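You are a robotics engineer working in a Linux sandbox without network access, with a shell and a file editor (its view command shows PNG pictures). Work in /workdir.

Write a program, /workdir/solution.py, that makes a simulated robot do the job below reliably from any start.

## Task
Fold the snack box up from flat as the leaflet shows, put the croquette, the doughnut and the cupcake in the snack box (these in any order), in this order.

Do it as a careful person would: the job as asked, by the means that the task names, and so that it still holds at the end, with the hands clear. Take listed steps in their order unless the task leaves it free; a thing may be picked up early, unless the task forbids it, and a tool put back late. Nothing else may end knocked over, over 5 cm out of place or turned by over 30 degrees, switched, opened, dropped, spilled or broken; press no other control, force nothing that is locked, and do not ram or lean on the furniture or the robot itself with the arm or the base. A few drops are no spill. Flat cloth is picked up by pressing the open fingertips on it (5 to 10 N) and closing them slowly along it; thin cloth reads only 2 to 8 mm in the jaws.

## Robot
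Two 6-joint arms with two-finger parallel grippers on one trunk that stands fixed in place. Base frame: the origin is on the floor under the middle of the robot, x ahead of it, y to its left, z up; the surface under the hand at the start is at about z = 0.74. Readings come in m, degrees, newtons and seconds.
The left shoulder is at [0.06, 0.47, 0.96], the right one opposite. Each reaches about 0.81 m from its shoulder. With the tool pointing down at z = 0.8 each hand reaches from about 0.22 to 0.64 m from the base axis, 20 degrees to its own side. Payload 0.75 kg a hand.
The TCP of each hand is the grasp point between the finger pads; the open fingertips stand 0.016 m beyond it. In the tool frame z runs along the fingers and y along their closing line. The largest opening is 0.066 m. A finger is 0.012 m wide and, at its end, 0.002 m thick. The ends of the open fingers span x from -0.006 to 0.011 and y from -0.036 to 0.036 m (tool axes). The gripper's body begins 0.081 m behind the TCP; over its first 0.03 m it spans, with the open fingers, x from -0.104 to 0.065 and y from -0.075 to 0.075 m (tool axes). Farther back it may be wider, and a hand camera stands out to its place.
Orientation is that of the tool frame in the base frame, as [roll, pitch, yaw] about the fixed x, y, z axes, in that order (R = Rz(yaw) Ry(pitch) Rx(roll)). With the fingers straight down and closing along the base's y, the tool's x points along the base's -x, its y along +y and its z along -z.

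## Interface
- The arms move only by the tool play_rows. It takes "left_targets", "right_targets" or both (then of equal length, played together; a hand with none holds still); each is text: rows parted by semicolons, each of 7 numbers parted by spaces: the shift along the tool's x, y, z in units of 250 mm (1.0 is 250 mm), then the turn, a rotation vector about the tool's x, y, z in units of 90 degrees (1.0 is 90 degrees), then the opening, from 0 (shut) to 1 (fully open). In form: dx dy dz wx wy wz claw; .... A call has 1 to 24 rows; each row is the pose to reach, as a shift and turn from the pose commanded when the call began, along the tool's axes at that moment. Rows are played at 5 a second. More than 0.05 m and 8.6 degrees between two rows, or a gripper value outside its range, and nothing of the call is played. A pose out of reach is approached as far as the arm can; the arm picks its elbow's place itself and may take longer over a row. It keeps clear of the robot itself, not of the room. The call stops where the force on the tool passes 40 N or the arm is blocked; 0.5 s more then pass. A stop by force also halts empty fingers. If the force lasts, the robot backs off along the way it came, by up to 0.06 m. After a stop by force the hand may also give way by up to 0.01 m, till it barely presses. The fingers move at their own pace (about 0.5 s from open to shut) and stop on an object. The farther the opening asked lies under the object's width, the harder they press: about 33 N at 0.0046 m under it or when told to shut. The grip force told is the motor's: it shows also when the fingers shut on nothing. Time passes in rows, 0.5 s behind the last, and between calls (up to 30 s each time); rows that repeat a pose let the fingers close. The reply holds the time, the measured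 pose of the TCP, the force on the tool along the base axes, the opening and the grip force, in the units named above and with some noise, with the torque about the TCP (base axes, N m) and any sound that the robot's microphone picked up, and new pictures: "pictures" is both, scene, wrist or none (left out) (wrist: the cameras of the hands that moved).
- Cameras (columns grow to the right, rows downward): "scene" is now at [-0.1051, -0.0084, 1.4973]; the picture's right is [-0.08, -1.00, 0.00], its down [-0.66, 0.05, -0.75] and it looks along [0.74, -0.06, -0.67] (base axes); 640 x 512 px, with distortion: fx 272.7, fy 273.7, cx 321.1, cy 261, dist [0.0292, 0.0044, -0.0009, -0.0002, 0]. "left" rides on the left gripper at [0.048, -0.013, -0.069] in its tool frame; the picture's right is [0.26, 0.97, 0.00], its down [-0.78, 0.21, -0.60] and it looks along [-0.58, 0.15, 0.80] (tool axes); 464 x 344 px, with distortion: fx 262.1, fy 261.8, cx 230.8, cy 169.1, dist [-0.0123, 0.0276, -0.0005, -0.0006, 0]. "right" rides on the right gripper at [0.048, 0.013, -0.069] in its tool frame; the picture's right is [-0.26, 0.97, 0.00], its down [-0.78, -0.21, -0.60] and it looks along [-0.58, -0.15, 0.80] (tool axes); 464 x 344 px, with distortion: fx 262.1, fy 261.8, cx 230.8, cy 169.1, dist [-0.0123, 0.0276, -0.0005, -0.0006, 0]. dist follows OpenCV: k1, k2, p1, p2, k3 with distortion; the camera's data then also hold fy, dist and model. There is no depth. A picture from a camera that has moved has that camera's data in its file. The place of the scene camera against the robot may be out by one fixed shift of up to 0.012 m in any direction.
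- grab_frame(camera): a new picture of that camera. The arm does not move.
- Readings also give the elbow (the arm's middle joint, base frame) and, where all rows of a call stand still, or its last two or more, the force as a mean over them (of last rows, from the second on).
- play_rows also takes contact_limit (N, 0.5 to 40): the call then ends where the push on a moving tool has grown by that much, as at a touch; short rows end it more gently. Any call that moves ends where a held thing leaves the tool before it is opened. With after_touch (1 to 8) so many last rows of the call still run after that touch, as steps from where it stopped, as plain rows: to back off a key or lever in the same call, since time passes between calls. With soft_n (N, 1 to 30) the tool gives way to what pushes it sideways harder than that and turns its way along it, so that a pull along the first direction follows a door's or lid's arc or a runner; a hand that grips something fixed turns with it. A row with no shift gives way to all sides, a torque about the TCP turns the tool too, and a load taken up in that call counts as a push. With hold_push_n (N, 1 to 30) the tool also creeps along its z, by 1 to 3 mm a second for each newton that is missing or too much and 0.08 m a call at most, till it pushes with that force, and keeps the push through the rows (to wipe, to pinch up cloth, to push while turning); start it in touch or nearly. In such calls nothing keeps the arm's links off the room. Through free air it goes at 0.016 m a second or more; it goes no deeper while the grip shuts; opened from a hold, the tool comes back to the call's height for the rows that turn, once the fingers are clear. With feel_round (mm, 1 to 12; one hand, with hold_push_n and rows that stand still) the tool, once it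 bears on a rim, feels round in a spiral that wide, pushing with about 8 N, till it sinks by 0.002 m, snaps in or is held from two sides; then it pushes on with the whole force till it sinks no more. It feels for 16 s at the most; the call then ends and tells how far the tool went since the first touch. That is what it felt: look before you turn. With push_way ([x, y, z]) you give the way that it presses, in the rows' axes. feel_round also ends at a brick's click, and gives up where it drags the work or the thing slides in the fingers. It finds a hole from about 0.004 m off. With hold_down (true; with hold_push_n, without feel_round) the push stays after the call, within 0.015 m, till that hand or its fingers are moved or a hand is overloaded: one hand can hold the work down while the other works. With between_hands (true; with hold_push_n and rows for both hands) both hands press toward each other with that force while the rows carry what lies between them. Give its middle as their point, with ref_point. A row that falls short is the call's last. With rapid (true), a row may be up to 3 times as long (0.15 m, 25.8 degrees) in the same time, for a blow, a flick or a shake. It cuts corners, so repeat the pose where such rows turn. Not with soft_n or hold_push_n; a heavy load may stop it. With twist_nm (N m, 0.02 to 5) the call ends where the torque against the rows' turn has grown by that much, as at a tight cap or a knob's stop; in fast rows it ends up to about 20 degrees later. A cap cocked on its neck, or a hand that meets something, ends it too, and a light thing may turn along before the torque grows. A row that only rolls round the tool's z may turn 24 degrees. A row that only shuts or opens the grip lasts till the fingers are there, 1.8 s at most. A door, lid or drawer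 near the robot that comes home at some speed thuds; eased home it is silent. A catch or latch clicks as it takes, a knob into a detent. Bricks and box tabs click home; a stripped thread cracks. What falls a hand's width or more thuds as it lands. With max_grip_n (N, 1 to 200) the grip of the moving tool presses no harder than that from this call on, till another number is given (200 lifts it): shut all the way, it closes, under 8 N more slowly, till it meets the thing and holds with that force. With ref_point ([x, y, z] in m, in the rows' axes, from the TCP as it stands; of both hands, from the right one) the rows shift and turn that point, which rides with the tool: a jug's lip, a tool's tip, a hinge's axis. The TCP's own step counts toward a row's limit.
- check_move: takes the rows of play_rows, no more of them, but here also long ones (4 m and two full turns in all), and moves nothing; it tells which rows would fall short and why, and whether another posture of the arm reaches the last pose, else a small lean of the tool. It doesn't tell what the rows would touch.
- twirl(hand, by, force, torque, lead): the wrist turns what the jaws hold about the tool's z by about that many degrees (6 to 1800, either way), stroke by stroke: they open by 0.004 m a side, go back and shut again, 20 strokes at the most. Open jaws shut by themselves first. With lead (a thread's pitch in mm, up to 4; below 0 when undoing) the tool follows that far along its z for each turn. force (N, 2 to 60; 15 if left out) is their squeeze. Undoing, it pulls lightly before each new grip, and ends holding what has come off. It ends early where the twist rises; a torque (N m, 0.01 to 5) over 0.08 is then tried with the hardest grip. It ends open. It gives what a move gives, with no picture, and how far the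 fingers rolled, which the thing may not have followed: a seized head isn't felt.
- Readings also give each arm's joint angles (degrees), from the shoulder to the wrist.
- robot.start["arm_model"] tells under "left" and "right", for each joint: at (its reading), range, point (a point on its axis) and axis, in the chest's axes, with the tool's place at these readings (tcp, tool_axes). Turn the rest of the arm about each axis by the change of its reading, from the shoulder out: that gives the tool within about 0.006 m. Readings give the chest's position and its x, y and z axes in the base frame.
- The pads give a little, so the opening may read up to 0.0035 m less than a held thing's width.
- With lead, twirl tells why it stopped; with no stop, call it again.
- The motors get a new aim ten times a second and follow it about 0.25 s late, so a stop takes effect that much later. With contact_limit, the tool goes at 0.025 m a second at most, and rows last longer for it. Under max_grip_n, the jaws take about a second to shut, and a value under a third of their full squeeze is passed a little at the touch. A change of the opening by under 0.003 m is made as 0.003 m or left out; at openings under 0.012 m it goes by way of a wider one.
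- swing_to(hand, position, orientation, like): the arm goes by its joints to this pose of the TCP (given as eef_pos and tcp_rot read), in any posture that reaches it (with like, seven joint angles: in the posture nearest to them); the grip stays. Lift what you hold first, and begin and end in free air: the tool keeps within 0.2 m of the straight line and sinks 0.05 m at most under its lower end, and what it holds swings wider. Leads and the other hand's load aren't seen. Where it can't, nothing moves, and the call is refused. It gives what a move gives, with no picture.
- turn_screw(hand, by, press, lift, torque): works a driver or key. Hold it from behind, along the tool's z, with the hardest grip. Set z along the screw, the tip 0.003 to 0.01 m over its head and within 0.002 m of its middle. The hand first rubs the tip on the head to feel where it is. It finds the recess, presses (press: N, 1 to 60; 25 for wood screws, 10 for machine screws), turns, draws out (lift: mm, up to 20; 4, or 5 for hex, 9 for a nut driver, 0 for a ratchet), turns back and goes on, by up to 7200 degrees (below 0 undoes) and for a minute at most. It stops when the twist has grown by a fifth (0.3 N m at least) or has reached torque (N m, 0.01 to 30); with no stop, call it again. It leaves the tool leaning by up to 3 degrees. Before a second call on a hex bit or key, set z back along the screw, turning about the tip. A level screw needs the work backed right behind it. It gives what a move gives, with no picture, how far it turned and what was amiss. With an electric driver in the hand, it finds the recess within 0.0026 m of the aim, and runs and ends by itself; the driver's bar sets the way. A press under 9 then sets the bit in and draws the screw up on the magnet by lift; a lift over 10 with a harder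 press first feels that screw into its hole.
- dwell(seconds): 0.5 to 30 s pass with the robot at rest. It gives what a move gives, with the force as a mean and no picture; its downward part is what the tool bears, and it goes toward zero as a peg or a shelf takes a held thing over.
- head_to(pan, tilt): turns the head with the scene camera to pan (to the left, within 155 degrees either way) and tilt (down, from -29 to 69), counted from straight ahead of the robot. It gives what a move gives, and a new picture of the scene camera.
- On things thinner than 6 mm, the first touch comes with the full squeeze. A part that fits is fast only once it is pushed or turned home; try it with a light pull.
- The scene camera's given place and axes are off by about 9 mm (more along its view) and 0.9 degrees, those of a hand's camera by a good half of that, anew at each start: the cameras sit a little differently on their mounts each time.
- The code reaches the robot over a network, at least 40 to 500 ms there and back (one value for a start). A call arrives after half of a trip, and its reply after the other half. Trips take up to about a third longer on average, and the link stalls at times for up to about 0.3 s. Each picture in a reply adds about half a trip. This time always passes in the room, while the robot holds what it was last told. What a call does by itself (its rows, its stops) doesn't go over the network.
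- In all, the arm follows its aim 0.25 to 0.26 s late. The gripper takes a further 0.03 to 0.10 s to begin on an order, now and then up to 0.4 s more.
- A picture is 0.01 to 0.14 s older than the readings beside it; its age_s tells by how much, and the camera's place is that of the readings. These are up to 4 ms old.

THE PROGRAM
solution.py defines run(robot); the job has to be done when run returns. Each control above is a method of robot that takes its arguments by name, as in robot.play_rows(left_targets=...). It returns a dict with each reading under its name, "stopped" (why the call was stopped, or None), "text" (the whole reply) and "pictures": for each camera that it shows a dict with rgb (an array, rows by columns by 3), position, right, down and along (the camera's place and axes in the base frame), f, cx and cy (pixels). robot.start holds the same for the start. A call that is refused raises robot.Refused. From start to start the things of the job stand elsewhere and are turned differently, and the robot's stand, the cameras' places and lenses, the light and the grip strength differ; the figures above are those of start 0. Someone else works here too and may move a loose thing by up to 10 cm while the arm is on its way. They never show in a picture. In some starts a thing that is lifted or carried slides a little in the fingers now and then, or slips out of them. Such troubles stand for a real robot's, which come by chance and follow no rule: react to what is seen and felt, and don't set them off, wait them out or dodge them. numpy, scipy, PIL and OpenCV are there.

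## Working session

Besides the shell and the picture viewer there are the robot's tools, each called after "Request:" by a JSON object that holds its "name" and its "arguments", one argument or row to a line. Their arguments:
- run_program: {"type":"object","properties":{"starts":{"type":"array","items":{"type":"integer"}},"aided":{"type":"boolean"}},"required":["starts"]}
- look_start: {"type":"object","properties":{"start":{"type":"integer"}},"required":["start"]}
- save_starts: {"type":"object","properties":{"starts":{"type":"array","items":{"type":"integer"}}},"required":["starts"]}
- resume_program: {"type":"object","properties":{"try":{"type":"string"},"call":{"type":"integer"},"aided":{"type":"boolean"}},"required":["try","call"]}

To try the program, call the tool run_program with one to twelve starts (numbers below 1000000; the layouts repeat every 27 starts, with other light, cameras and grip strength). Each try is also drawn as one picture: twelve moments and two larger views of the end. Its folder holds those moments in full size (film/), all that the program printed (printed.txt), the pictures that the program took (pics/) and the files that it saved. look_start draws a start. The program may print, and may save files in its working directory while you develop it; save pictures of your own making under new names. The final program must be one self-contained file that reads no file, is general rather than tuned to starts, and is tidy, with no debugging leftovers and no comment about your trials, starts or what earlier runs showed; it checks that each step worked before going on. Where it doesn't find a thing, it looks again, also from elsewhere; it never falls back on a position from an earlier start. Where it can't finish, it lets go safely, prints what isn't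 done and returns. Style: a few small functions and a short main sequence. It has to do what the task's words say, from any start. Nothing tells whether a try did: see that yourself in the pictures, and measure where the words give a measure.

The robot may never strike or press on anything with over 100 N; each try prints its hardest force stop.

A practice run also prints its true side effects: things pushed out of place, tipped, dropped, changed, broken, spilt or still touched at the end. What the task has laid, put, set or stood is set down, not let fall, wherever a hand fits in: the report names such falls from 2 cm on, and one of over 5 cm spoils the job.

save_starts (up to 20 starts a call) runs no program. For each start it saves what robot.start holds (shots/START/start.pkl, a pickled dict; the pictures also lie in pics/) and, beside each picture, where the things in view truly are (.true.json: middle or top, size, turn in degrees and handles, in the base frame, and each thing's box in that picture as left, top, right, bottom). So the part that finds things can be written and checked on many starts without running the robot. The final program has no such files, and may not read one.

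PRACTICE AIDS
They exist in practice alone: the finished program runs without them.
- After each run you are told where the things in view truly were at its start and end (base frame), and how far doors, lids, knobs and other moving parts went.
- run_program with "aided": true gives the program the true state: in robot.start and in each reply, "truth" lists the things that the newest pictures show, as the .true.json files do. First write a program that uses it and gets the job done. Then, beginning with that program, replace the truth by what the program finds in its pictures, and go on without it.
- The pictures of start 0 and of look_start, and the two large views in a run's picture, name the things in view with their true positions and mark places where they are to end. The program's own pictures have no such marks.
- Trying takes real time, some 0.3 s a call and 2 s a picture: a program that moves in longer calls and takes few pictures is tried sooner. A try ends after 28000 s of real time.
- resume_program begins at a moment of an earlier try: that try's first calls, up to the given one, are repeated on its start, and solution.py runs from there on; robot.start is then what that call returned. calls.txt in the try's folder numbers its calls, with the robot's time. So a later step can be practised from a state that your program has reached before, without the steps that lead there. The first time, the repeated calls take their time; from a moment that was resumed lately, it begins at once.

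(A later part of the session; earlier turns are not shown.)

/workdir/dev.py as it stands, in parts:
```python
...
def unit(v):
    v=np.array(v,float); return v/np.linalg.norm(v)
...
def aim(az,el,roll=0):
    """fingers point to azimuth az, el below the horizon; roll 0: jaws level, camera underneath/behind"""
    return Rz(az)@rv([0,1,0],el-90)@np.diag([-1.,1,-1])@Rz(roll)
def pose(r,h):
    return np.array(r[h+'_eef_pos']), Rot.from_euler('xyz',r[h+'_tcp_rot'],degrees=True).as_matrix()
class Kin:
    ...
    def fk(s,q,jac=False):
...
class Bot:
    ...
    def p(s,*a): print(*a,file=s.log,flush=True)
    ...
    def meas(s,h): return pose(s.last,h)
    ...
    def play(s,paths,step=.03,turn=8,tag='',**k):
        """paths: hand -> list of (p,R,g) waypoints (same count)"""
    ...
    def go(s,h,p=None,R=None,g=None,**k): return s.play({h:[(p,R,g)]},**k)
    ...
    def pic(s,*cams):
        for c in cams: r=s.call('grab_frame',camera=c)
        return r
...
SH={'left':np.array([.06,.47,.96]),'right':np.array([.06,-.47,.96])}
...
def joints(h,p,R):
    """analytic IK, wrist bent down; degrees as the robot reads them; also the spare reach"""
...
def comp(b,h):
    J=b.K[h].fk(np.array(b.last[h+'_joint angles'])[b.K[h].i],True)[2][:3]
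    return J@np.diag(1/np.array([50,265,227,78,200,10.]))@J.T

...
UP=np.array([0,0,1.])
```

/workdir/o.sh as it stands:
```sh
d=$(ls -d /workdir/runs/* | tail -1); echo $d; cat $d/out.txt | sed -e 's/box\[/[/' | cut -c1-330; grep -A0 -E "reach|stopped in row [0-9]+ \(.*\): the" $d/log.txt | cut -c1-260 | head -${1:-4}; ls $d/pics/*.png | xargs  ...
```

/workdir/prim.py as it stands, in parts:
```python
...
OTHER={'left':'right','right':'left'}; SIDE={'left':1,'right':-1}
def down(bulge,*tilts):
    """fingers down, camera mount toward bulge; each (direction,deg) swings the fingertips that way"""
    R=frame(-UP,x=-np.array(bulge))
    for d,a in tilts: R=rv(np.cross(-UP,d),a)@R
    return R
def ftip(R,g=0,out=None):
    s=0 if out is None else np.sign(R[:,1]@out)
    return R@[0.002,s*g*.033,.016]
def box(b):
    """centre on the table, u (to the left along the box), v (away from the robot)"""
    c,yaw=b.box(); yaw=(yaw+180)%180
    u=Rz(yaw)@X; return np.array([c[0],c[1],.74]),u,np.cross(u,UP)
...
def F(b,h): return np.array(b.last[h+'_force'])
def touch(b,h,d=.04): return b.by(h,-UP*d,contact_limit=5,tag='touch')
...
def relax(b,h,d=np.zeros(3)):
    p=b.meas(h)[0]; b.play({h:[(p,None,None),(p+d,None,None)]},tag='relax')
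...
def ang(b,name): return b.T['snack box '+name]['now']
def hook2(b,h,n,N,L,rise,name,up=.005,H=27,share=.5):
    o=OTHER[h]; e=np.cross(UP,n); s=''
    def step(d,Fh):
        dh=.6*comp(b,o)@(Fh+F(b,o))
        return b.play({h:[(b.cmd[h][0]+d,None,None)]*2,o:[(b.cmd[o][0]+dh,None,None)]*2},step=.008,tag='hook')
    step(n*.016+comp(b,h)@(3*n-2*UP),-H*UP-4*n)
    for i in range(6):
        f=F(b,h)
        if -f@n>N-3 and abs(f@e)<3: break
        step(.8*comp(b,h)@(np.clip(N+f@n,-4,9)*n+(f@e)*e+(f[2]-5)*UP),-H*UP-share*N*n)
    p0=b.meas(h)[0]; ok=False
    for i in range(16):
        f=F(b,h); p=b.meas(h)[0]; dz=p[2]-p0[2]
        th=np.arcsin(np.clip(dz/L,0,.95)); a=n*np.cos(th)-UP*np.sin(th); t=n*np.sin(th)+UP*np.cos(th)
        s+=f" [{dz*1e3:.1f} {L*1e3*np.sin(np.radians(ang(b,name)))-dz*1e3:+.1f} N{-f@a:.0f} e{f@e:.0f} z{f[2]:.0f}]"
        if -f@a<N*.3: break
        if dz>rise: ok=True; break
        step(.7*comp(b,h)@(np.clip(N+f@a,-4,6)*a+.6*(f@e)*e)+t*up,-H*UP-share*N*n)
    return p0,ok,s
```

```bash
cd /workdir; sed -n '3,14p' runs/022_start6/log.txt | sed -e 's/stopped in row.*hand)//' -e 's/box\[//' -e 's/ o[0-9][0-9]*//g'| cut -c1-190; python3 - <<'E'
import pickle,numpy as np
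from dev import *
np.set_printoptions(precision=2,suppress=True,linewidth=200)
rec=pickle.load(open('runs/023_start6/rec.pkl','rb'))
K=Kin(pickle.load(open('shots/6/start.pkl','rb'))['arm_model']['right'])
for cmd,r,tag,hs in rec[2:11]:
    q=np.array(r['right_joint angles'])[K.i]; qc=joints('right',*cmd['right'])[0]; qm=joints('right',*pose(r,'right'))[0]
    Jm=K.fk(q,True)[2]; w=np.r_[r['right_force'],r['right_wrist_torque']]
    print(tag,q.round(1),'dq',(qm-qc).round(1),'tau',Jm.T@w,'M',r['right_wrist_torque'])
E
```

```text
#4 touch l:[298 132 788] e[ 3 -3  6] F[-1 -1  0] r:[409  86 761] e[ 3 -3  0] F[-1  1  2] | 0.393, 0.105, 0.741] y-93 t0  : touch
#5 touch l:[298 131 763] e[ 4 -3  0] F[0 1 4] r:[408  86 761] e[ 3 -4  0] F[0 0 1] | 0.393, 0.105, 0.741] y-93 t0  : touch
#6 press l:[298 131 763] e[ 4 -3  0] F[0 1 0] r:[384 103 760] e[16 16 45] F[ 2  1 17] | 0.393, 0.107, 0.741] y-93 t0  
#7 press l:[298 131 763] e[ 4 -3  0] F[0 1 0] r:[368 114 760] e[26 21 60] F[ 2  2 23] | 0.393, 0.107, 0.741] y-93 t0  
#8 press l:[299 132 763] e[ 4 -2  0] F[-2  2  2] r:[360 119 759] e[42 16 63] F[ 3 -1 26] | 0.393, 0.107, 0.741] y-93 t0  
#9 slide l:[308 131 762] e[-13  -4   0] F[-14   9  10] r:[368 116 759] e[49 12 63] F[ 6 -2 26] | 0.393, 0.107, 0.741] y-93 t0  
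#10 up l:[309 131 762] e[-19 -11  -4] F[-13   2   4] r:[368 116 759] e[49 12 63] F[ 4 -3 26] | 0.393, 0.107, 0.741] y-93 t0  
#11 up l:[309 132 763] e[-25 -13  -9] F[-12  -1  -3] r:[368 116 759] e[49 12 63] F[ 4 -2 26] | 0.393, 0.107, 0.741] y-94 t0 F1 
#12 up l:[316 141 764] e[-25  -6 -15] F[-12   0  -4] r:[359 119 759] e[40 16 63] F[ 3  0 26] | 0.398, 0.106, 0.741] y-95 t0 F1 ro1 
#13 up l:[348 152 776] e[-1  2 -9] F[-1  0 -2] r:[341 128 759] e[23 24 63] F[ 1  1 26] | 0.398, 0.106, 0.742] y-95 t0 ro1 
#14 back l:[310 150 766] e[ 6 -1 -4] F[ 3 -2 -2] r:[341 128 759] e[23 24 63] F[ 1  1 26] | 0.398, 0.106, 0.742] y-95 t0 ro1 
#15 sweep l:[390 154 802] e[ 0 -3  1] F[-3  2  1] r:[341 128 759] e[23 24 63] F[ 1  0 26] | 0.398, 0.106, 0.742] y-95 t0 ro1 
touch [ 52.2  55.4  69.3  46.6  24.3 -65.7] dq [-0.2 -0.1 -0.2 -2.4  0.1  2. ] tau [ 0.15 -1.76 -1.29  0.13 -0.33 -0.06] M [0.04, -0.09, 0.01]
touch [ 52.2  55.3  69.3  46.1  24.6 -65.5] dq [-0.3 -0.1 -0.3 -2.8  0.4  2.1] tau [-0.24 -0.84 -0.29  0.03 -0.06 -0.01] M [0.07, -0.05, -0.02]
press [ 53.9  54.5  73.9  64.7  17.9 -83.3] dq [-0.3 -3.2 -1.8 -1.9 -0.6  2. ] tau [ -0.52 -12.26  -7.36   0.85  -0.77  -0.02] M [0.1, -0.04, 0.01]
press [ 55.   54.6  74.8  71.9  16.1 -89.5] dq [-0.6 -4.1 -2.3 -1.3 -0.7  1.6] tau [  0.07 -14.82  -8.89   1.01  -0.33   0.  ] M [0.13, -0.01, 0.02]
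press [ 57.2  54.5  75.4  76.2  14.3 -92.5] dq [-0.6 -4.4 -2.8 -2.  -0.6  2.2] tau [ -0.32 -17.64 -10.22   0.97  -0.23  -0.08] M [0.21, -0.11, 0.05]
hook [ 57.9  54.5  75.6  78.4  12.9 -93.5] dq [-1.8 -4.5 -2.9 -1.7 -0.8  1.7] tau [ -1.48 -18.56 -10.99   0.95  -0.35  -0.09] M [0.54, -0.06, 0.23]
hook [ 59.3  54.5  76.   80.9   9.8 -92.6] dq [-4.3 -4.6 -2.9 -2.8 -1.1  3.3] tau [ -4.16 -18.11  -9.91   0.99  -0.7    0.31] M [0.54, 0.45, 0.21]
hook [ 59.8  54.5  76.2  84.4   8.7 -93.7] dq [-5.4 -4.8 -3.  -2.9 -1.2  4.7] tau [ -5.88 -19.27 -10.92   1.36  -0.9    0.7 ] M [0.58, 0.85, 0.08]
hook [ 59.7  54.5  76.3  84.9   8.6 -93.8] dq [-5.5 -4.7 -3.  -2.1 -1.3  4.2] tau [ -7.65 -20.02 -11.43   1.69  -0.97   0.97] M [1.09, 1.21, 0.24]
```

```bash
cd /workdir
cat > solution.py <<'E'
import sys; sys.path.insert(0,'/workdir')
from prim import *
def run(robot):
    b=Bot(robot); b.both=False; out=open('out.txt','w')
    b.play({'left':[([.3,.3,.95],down(Y),0)],'right':[([.33,-.3,.95],aim(70,55,0),0)]})
    b.pic('scene')
    k=1
    for where in ('card','table'):
      for name,ax,a in [('vert',0,0),('+x25',0,25),('+x42',0,42),('-x25',0,-25),('y25',1,25),('y42',1,42)]:
        c,u,v=box(b); p=c if where=='card' else np.array([.53,.33,.74])
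        r=unit((p-SH['left'])*[1,1,0]); t=np.cross(UP,r)
        R=down(t if ax==0 else r,(t,a)); k=-k
        b.play({'left':[(p+UP*.06-ftip(R),R,0),(p+UP*.025-ftip(R),R,0)]})
        touch(b,'left'); p0=b.meas('left')[0]; C=comp(b,'left'); c0=box(b)[0]
        b.go('left',p0+C@(-15*UP),step=.008); s=f'{where} {name} tipz{(p0+ftip(R))[2]*1e3-740:.1f}:'
        for d in (.025,.05,.075):
            b.go('left',p0+C@(-15*UP)+k*t*d,step=.008); f=F(b,'left')
            s+=f" [Ft{-k*f@t:.1f} r{f@r:.0f} z{f[2]:.0f} moved{k*(b.meas('left')[0]-p0)@t*1e3:.0f} box{k*(box(b)[0]-c0)@t*1e3:.0f}]"
        relax(b,'left',UP*.05)
        print(s,file=out,flush=True)
E
python3 fake.py 6
```

```text
fake ok
```

Request:
{"name": "run_program", "arguments": {
  "starts": [6],
  "aided": true
}}

```text
start 6: the program ran to its end; ended at 164 s after 86 calls; force stops 1, the hardest at 40 N; side effects: none; picture: runs/024_start6/film.png
truly, at the start (base frame, m): snack box middle [0.392, 0.104, 0.741], turned -93.0 degrees; croquette middle [0.49, -0.304, 0.759], turned -103.0 degrees; snack box inside top [0.396, 0.104, 0.743], turned -93.0 degrees; doughnut middle [0.407, -0.285, 0.756], turned -103.0 degrees; cupcake middle [0.321, -0.265, 0.763], turned -103.0 degrees; cake tray middle [0.407, -0.285, 0.746], turned -103.0 degrees; snack box right front ear middle [0.295, -0.015, 0.741], turned to 0.0 degrees (shut 90.0, open 0.0); snack box front wall middle [0.301, 0.109, 0.741], turned to 0.0 degrees (shut 90.0, open 0.0); snack box right outer wall middle [0.384, -0.018, 0.741], turned to 0.0 degrees (shut 90.0, open 0.0); snack box right wall top middle [0.383, -0.046, 0.741], turned to 0.0 degrees (shut 90.0, open 0.0); snack box right inner wall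 middle [0.381, -0.073, 0.741], turned to 0.0 degrees (shut 90.0, open 0.0); snack box right back ear middle [0.473, -0.025, 0.741], turned to 0.0 degrees (shut 90.0, open 0.0); snack box left front ear middle [0.31, 0.233, 0.741], turned to 0.0 degrees (shut 90.0, open 0.0); snack box back wall middle [0.482, 0.098, 0.741], turned to 0.0 degrees (shut 90.0, open 0.0); snack box left outer wall middle [0.399, 0.226, 0.741], turned to 0.0 degrees (shut 90.0, open 0.0); snack box left wall top middle [0.401, 0.254, 0.741], turned to 0.0 degrees (shut 90.0, open 0.0)
truly, at the end (base frame, m): snack box middle [0.422, 0.093, 0.741], turned -94.0 degrees; croquette middle [0.49, -0.304, 0.759], turned -103.0 degrees; snack box inside top [0.426, 0.093, 0.743], turned -94.0 degrees; doughnut middle [0.407, -0.285, 0.756], turned -103.0 degrees; cupcake middle [0.321, -0.265, 0.763], turned -103.0 degrees; snack box left inner wall middle [0.436, 0.269, 0.742], turned to -0.0 degrees (shut 90.0, open 0.0); snack box left back ear middle [0.521, 0.21, 0.742], turned to 0.1 degrees (shut 90.0, open 0.0); snack box left wall top middle [0.434, 0.242, 0.742], turned to -0.0 degrees (shut 90.0, open 0.0); snack box left outer wall middle [0.432, 0.215, 0.742], turned to 0.2 degrees (shut 90.0, open 0.0); cake tray middle [0.407, -0.285, 0.746], turned -103.0 degrees; snack box left front ear middle [0.343, 0.224, 0.742], turned to 0.1 degrees (shut 90.0, open 0.0); snack box back wall middle [0.513, 0.086, 0.742], turned to 0.3 degrees (shut 90.0, open 0.0); snack box front wall middle [0.332, 0.1, 0.742], turned to 0.3 degrees (shut 90.0, open 0.0); snack box right inner wall middle [0.409, -0.083, 0.742], turned to -0.0 degrees (shut 90.0, open 0.0); snack box right wall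 top middle [0.411, -0.056, 0.742], turned to -0.0 degrees (shut 90.0, open 0.0); snack box right front ear middle [0.324, -0.024, 0.742], turned to 0.0 degrees (shut 90.0, open 0.0)
truly, parts that move: snack box right front ear turns from 90 (shut) to 0 (open) degrees: 0 at the start, 0 to 0.1 on the way, 0 at the end; snack box front wall turns from 90 (shut) to 0 (open) degrees: 0 at the start, 0 to 0.3 on the way, 0.3 at the end; snack box right outer wall turns from 90 (shut) to 0 (open) degrees: 0 at the start, 0 to 1 on the way, 0 at the end; snack box right wall top turns from 90 (shut) to 0 (open) degrees: 0 at the start, 0 to 0 on the way, -0 at the end; snack box right inner wall turns from 90 (shut) to 0 (open) degrees: 0 at the start, 0 to 0 on the way, -0 at the end; snack box right back ear turns from 90 (shut) to 0 (open) degrees: 0 at the start, 0 to 0 on the way, 0 at the end; snack box left front ear turns from 90 (shut) to 0 (open) degrees: 0 at the start, 0 to 0.1 on the way, 0.1 at the end; snack box back wall turns from 90 (shut) to 0 (open) degrees: 0 at the start, 0 to 0.3 on the way, 0.3 at the end
```

```bash
cd /workdir; ./o.sh
```

```text
/workdir/runs/024_start6
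card vert tipz2.2: [Ft5.3 r0 z16 moved0 box0] [Ft7.7 r-1 z18 moved20 box19] [Ft7.0 r-4 z16 moved45 box43]
card +x25 tipz6.3: [Ft6.4 r-1 z15 moved1 box2] [Ft7.5 r0 z15 moved26 box23] [Ft6.5 r1 z15 moved51 box46]
card +x42 tipz8.8: [Ft5.2 r-2 z12 moved0 box0] [Ft6.7 r-4 z15 moved23 box18] [Ft7.0 r-4 z13 moved48 box40]
card -x25 tipz1.6: [Ft7.1 r-1 z14 moved2 box1] [Ft5.4 r-3 z14 moved26 box21] [Ft8.0 r-4 z16 moved49 box40]
card y25 tipz3.9: [Ft5.5 r0 z13 moved1 box1] [Ft5.3 r-4 z14 moved24 box20] [Ft7.0 r-5 z16 moved46 box39]
card y42 tipz4.5: [Ft7.4 r0 z15 moved3 box4] [Ft6.1 r2 z13 moved28 box28] [Ft7.1 r1 z15 moved51 box50]
table vert tipz-0.1: [Ft6.8 r-3 z17 moved0 box0] [Ft13.3 r-4 z16 moved1 box0] [Ft16.2 r-8 z19 moved18 box0]
table +x25 tipz4.1: [Ft8.1 r-3 z18 moved0 box0] [Ft14.3 r-5 z21 moved0 box0] [Ft16.5 r-3 z20 moved19 box0]
table +x42 tipz6.3: [Ft5.6 r-1 z12 moved0 box0] [Ft10.9 r-1 z10 moved7 box0] [Ft12.6 r-6 z15 moved29 box0]
table -x25 tipz-0.4: [Ft6.8 r0 z14 moved0 box0] [Ft13.0 r-3 z15 moved4 box0] [Ft12.8 r-10 z21 moved18 box0]
table y25 tipz2.0: [Ft5.9 r-0 z13 moved0 box0] [Ft11.5 r-2 z13 moved7 box0] [Ft12.0 r-6 z15 moved25 box0]
table y42 tipz2.5: [Ft10.0 r0 z16 moved-0 box0] [Ft16.1 r-3 z20 moved1 box0] [Ft0.4 r-1 z2 moved4 box0]
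#85  l:[531 329 755] e[0 0 0] F[-1  0  2] o0 | box[0.422, 0.093, 0.741] y-94 t0  stopped in row 3 (left hand): the force on the tool passed its limit at 40 N (the readings are from after the stop); the commanded pose is now the measured one
000_left.png 000_right.png 000_scene.png 002_scene.png 
```

```bash
cd /workdir
cat > solution.py <<'E'
import sys; sys.path.insert(0,'/workdir')
from prim import *
def run(robot):
    b=Bot(robot); b.both=False; out=open('out.txt','w')
    b.play({'left':[([.3,.4,.95],down(Y),0)],'right':[([.33,-.2,.95],aim(70,55,0),0)]})
    b.pic('scene')
    k=1
    for az,el,roll,H,g in [(80,48,0,24,0),(80,48,0,12,0),(60,48,0,24,0),(60,58,0,24,0),(80,48,0,24,.4),(80,48,90,24,0),(60,55,90,24,0)]:
        h='right'; c,u,v=box(b); p=c-u*.015
        r=unit((p-SH[h])*[1,1,0]); t=np.cross(UP,r)
        R=aim(az,el,roll); k=-k
        b.play({h:[(p+UP*.06-ftip(R),R,g),(p+UP*.03-ftip(R),R,g)]})
        touch(b,h); p0=b.meas(h)[0]; C=comp(b,h); c0=box(b)[0]
        b.go(h,p0+C@(-H*UP),step=.008); s=f'{az} {el} {roll} g{g} tipz{(p0+ftip(R))[2]*1e3-740:.1f}:'
        for d in (0,.025,.05,.07):
            if d: b.go(h,p0+C@(-H*UP)+k*t*d,step=.008)
            f=F(b,h)
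            s+=f" [Ft{-k*f@t:.1f} r{f@r:.0f} z{f[2]:.0f} moved{k*(b.meas(h)[0]-p0)@t*1e3:.0f},{(b.meas(h)[0]-p0)@r*1e3:.0f},{(b.meas(h)[0]-p0)[2]*1e3:.1f} box{k*(box(b)[0]-c0)@t*1e3:.0f}]"
        relax(b,h,UP*.05)
        print(s,file=out,flush=True)
E
python3 fake.py 6
```

```text
call 19 right [59 45 84  3  9 -4] spare117
fake ok
```

Request:
{"name": "run_program", "arguments": {
  "starts": [6],
  "aided": true
}}

```text
start 6: the program crashed; ended at 41 s after 21 calls; force stops 0; side effects: snack box is still touched; picture: runs/025_start6/film.png
truly, at the start (base frame, m): snack box middle [0.392, 0.104, 0.741], turned -93.0 degrees; croquette middle [0.49, -0.304, 0.759], turned -103.0 degrees; snack box inside top [0.396, 0.104, 0.743], turned -93.0 degrees; doughnut middle [0.407, -0.285, 0.756], turned -103.0 degrees; cupcake middle [0.321, -0.265, 0.763], turned -103.0 degrees; cake tray middle [0.407, -0.285, 0.746], turned -103.0 degrees; snack box right front ear middle [0.295, -0.015, 0.741], turned to 0.0 degrees (shut 90.0, open 0.0); snack box front wall middle [0.301, 0.109, 0.741], turned to 0.0 degrees (shut 90.0, open 0.0); snack box right outer wall middle [0.384, -0.018, 0.741], turned to 0.0 degrees (shut 90.0, open 0.0); snack box right wall top middle [0.383, -0.046, 0.741], turned to 0.0 degrees (shut 90.0, open 0.0); snack box right inner wall middle [0.381, -0.073, 0.741], turned to 0.0 degrees (shut 90.0, open 0.0); snack box right back ear middle [0.473, -0.025, 0.741], turned to 0.0 degrees (shut 90.0, open 0.0); snack box left front ear middle [0.31, 0.233, 0.741], turned to 0.0 degrees (shut 90.0, open 0.0); snack box back wall middle [0.482, 0.098, 0.741], turned to 0.0 degrees (shut 90.0, open 0.0);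 snack box left outer wall middle [0.399, 0.226, 0.741], turned to 0.0 degrees (shut 90.0, open 0.0); snack box left wall top middle [0.401, 0.254, 0.741], turned to 0.0 degrees (shut 90.0, open 0.0)
truly, at the end (base frame, m): snack box middle [0.364, 0.125, 0.741], turned -95.0 degrees; croquette middle [0.49, -0.304, 0.759], turned -103.0 degrees; snack box inside top [0.368, 0.125, 0.743], turned -95.0 degrees; doughnut middle [0.407, -0.285, 0.756], turned -103.0 degrees; cupcake middle [0.321, -0.265, 0.763], turned -103.0 degrees; snack box back wall middle [0.454, 0.118, 0.742], turned to 0.1 degrees (shut 90.0, open 0.0); snack box right outer wall middle [0.354, 0.003, 0.742], turned to 0.0 degrees (shut 90.0, open 0.0); snack box front wall middle [0.273, 0.133, 0.742], turned to 0.1 degrees (shut 90.0, open 0.0); snack box right back ear middle [0.443, -0.006, 0.742], turned to 0.0 degrees (shut 90.0, open 0.0); snack box right wall top middle [0.352, -0.024, 0.742], turned to -0.0 degrees (shut 90.0, open 0.0); snack box right front ear middle [0.265, 0.009, 0.742], turned to 0.0 degrees (shut 90.0, open 0.0); snack box right inner wall middle [0.349, -0.051, 0.742], turned to -0.0 degrees (shut 90.0, open 0.0); snack box left outer wall middle [0.374, 0.247, 0.742], turned to 0.0 degrees (shut 90.0, open 0.0); snack box left back ear middle [0.463, 0.242, 0.742], turned to 0.0 degrees (shut 90.0, open 0.0); snack box left wall top middle [0.376, 0.275, 0.742], turned to 0.0 degrees (shut 90.0, open 0.0); snack box left front ear middle [0.285, 0.256, 0.742], turned to 0.0 degrees (shut 90.0, open 0.0)
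truly, parts that move: snack box right front ear turns from 90 (shut) to 0 (open) degrees: 0 at the start, 0 to 0 on the way, 0 at the end; snack box front wall turns from 90 (shut) to 0 (open) degrees: 0 at the start, 0 to 0.1 on the way, 0.1 at the end; snack box right outer wall turns from 90 (shut) to 0 (open) degrees: 0 at the start, 0 to 0.1 on the way, 0 at the end; snack box right wall top turns from 90 (shut) to 0 (open) degrees: 0 at the start, 0 to 0 on the way, -0 at the end; snack box right inner wall turns from 90 (shut) to 0 (open) degrees: 0 at the start, 0 to 0 on the way, -0 at the end; snack box right back ear turns from 90 (shut) to 0 (open) degrees: 0 at the start, 0 to 0 on the way, 0 at the end; snack box left front ear turns from 90 (shut) to 0 (open) degrees: 0 at the start, 0 to 0 on the way, 0 at the end; snack box back wall turns from 90 (shut) to 0 (open) degrees: 0 at the start, 0 to 0.1 on the way, 0.1 at the end
out of reach
```

```bash
cd /workdir; ./o.sh
```

```text
/workdir/runs/025_start6
80 48 0 g0 tipz7.4: [Ft-0.9 r2 z21 moved0,-0,-0.1 box0] [Ft0.2 r-3 z23 moved27,-3,0.0 box0] [Ft0.8 r-4 z23 moved53,-3,0.2 box0] [Ft1.9 r-4 z22 moved74,-3,0.4 box0]
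80 48 0 g0 tipz7.3: [Ft0.7 r2 z10 moved0,-0,-0.2 box0] [Ft4.4 r-2 z12 moved0,-0,-0.4 box0] [Ft4.9 r-1 z10 moved15,0,-0.6 box13] [Ft5.1 r-1 z11 moved34,1,-0.6 box31]
      ["right hand out of reach, approached as far as the arm can: row 1 (row 1: the arm can't take that pose from this posture; short by 0.005 m and 0.0 degrees)"]
000_left.png 000_right.png 000_scene.png 002_scene.png 
```

```bash
cd /workdir
python3 - <<'E'
s=open('prim.py').read()
s=s[:s.index('def hook2')]
s+='''def hook2(b,h,n,N,L,rise,name,H=22,share=.6,up=.005):
    """both fingertips have just touched down"""
    o=OTHER[h]; e=np.cross(UP,n); s=''; h0=b.meas(o)[0]; CH=comp(b,o)
    def step(d,P): return b.play({h:[(b.cmd[h][0]+d,None,None)]*2,o:[(h0+CH@(-H*UP-P*n),None,None)]*2},step=.008,tag='hook')
    step(np.zeros(3),0)
    step(n*.016+comp(b,h)@(3*n-2*UP),3)
    for i in range(5):
        f=F(b,h)
        if -f@n>N-3 and abs(f@e)<3: break
        step(.8*comp(b,h)@(np.clip(N+f@n,-4,9)*n+(f@e)*e+(f[2]-5)*UP),share*N)
    else: return b.meas(h)[0],False,'no edge'
    p0=b.meas(h)[0]; ok=False
    for i in range(20):
        f=F(b,h); p=b.meas(h)[0]; dz=p[2]-p0[2]
        th=np.arcsin(np.clip(dz/L,0,.95)); a=n*np.cos(th)-UP*np.sin(th); t=n*np.sin(th)+UP*np.cos(th)
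        s+=f" [{dz*1e3:.1f} {L*1e3*np.sin(np.radians(ang(b,name)))-dz*1e3:+.1f} N{-f@a:.0f} e{f@e:.0f} z{f[2]:.0f}]"
        if -f@a<N*.3 or f[2]<-12: break
        if dz>rise: ok=True; break
        step(.7*comp(b,h)@(np.clip(N+f@a,-4,6)*a+.6*(f@e)*e)+t*up,share*N)
    return p0,ok,s+f" holder{((b.meas(o)[0]-h0)*1e3).round()}{F(b,o).round()}"
'''
open('prim.py','w').write(s)
E
cat > solution.py <<'E'
import sys; sys.path.insert(0,'/workdir')
from prim import *
def trial(b,s,out,tilt,lean,N):
    c,u,v=box(b); o=s*v; n=-o
    RH=aim(70,63,0); R=down(u,(n,tilt),(-u,lean))
    b.play({'left':[(None,None,None),(c+o*.127+u*.01+UP*.07-ftip(R,1,o),R,1),(c+o*.127+u*.01+UP*.02-ftip(R,1,o),R,1)],
            'right':[(c-u*.1+UP*.1-ftip(RH),RH,0),(c-u*.1+UP*.1-ftip(RH),RH,0),(c-u*.01+n*.03+UP*.03-ftip(RH),RH,0)]})
    touch(b,'right'); touch(b,'left')
    p0,ok,t=hook2(b,'left',n,N,.0484,.0125,'front wall' if s<0 else 'back wall')
    print(s,tilt,lean,N,ok,t,((box(b)[0]-c)*1e3).round()[:2],file=out,flush=True)
    b.play({'left':[(b.meas('left')[0]+o*.01,None,None),(p0+o*.02+UP*.05+u*.06,None,None)],'right':[(b.meas('right')[0],None,None),(b.meas('right')[0]+UP*.05-u*.06,None,None)]},step=.02)
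def run(robot):
    b=Bot(robot); b.both=True; out=open('out.txt','w')
    b.play({'left':[([.3,.3,.95],down(Y),1)],'right':[([.33,-.2,.95],aim(70,65,0),0)]})
    b.pic('scene')
    for tilt,lean,N in [(8,0,18),(14,0,18),(8,8,14)]:
        trial(b,-1,out,tilt,lean,N); trial(b,1,out,tilt,lean+8,N)
E
python3 fake.py 6
```

```text
fake ok
```

Request:
{"name": "run_program", "arguments": {
  "starts": [6],
  "aided": true
}}

```text
start 6: the program crashed; ended at 20 s after 8 calls; force stops 0; side effects: snack box is still touched; snack box front is still touched; picture: runs/026_start6/film.png
truly, at the start (base frame, m): snack box middle [0.392, 0.104, 0.741], turned -93.0 degrees; croquette middle [0.49, -0.304, 0.759], turned -103.0 degrees; snack box inside top [0.396, 0.104, 0.743], turned -93.0 degrees; doughnut middle [0.407, -0.285, 0.756], turned -103.0 degrees; cupcake middle [0.321, -0.265, 0.763], turned -103.0 degrees; cake tray middle [0.407, -0.285, 0.746], turned -103.0 degrees; snack box right front ear middle [0.295, -0.015, 0.741], turned to 0.0 degrees (shut 90.0, open 0.0); snack box front wall middle [0.301, 0.109, 0.741], turned to 0.0 degrees (shut 90.0, open 0.0); snack box right outer wall middle [0.384, -0.018, 0.741], turned to 0.0 degrees (shut 90.0, open 0.0); snack box right wall top middle [0.383, -0.046, 0.741], turned to 0.0 degrees (shut 90.0, open 0.0); snack box right inner wall middle [0.381, -0.073, 0.741], turned to 0.0 degrees (shut 90.0, open 0.0); snack box right back ear middle [0.473, -0.025, 0.741], turned to 0.0 degrees (shut 90.0, open 0.0); snack box left front ear middle [0.31, 0.233, 0.741], turned to 0.0 degrees (shut 90.0, open 0.0); snack box back wall middle [0.482, 0.098, 0.741], turned to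 0.0 degrees (shut 90.0, open 0.0); snack box left outer wall middle [0.399, 0.226, 0.741], turned to 0.0 degrees (shut 90.0, open 0.0); snack box left wall top middle [0.401, 0.254, 0.741], turned to 0.0 degrees (shut 90.0, open 0.0)
truly, at the end (base frame, m): snack box middle [0.396, 0.109, 0.741], turned -94.0 degrees; snack box inside top [0.4, 0.108, 0.743], turned -94.0 degrees; doughnut middle [0.407, -0.285, 0.756], turned -103.0 degrees; cupcake middle [0.321, -0.265, 0.763], turned -103.0 degrees; snack box front wall middle [0.305, 0.115, 0.741], turned to -0.0 degrees (shut 90.0, open 0.0); snack box back wall middle [0.486, 0.103, 0.742], turned to 0.1 degrees (shut 90.0, open 0.0); snack box right outer wall middle [0.388, -0.014, 0.742], turned to 0.1 degrees (shut 90.0, open 0.0); snack box left front ear middle [0.315, 0.239, 0.742], turned to 0.0 degrees (shut 90.0, open 0.0); snack box right back ear middle [0.477, -0.021, 0.742], turned to 0.0 degrees (shut 90.0, open 0.0); snack box right wall top middle [0.386, -0.041, 0.742], turned to -0.0 degrees (shut 90.0, open 0.0); snack box left outer wall middle [0.404, 0.231, 0.741], turned to 0.0 degrees (shut 90.0, open 0.0); snack box right front ear middle [0.298, -0.009, 0.742], turned to 0.0 degrees (shut 90.0, open 0.0); snack box left back ear middle [0.493, 0.227, 0.742], turned to 0.0 degrees (shut 90.0, open 0.0); snack box left wall top middle [0.406, 0.258, 0.742], turned to -0.0 degrees (shut 90.0, open 0.0); snack box right inner wall middle [0.384, -0.068, 0.742], turned to -0.0 degrees (shut 90.0, open 0.0); snack box left inner wall middle [0.408, 0.285, 0.742], turned to -0.0 degrees (shut 90.0, open 0.0)
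truly, parts that move: snack box right front ear turns from 90 (shut) to 0 (open) degrees: 0 at the start, 0 to 0 on the way, 0 at the end; snack box front wall turns from 90 (shut) to 0 (open) degrees: 0 at the start, 0 to 0 on the way, -0 at the end; snack box right outer wall turns from 90 (shut) to 0 (open) degrees: 0 at the start, 0 to 0.1 on the way, 0.1 at the end; snack box right wall top turns from 90 (shut) to 0 (open) degrees: 0 at the start, 0 to 0 on the way, -0 at the end; snack box right inner wall turns from 90 (shut) to 0 (open) degrees: 0 at the start, 0 to 0 on the way, -0 at the end; snack box right back ear turns from 90 (shut) to 0 (open) degrees: 0 at the start, 0 to 0 on the way, 0 at the end; snack box left front ear turns from 90 (shut) to 0 (open) degrees: 0 at the start, 0 to 0 on the way, 0 at the end; snack box back wall turns from 90 (shut) to 0 (open) degrees: 0 at the start, 0 to 0.1 on the way, 0.1 at the end
out of reach
```

```bash
cd /workdir; ./o.sh
```

```text
/workdir/runs/026_start6
#4 touch l:[300 122 781] e[4 1 0] F[-1 -1  0] o66 r:[424  85 771] e[ 4 -2  0] F[-2 -1  0] o0 | box[0.392, 0.104, 0.741] y-93 t0  stopped in row 2 (right hand): the force on the tool changed by as much as was asked (hand on the other arm); the commanded pose no
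--
      ['right hand out of reach, approached as far as the arm can: row 7 (row 7: the arm would meet the other arm; short by 0.005 m and 0.0 degrees)']
000_left.png 000_right.png 000_scene.png 002_scene.png 
```

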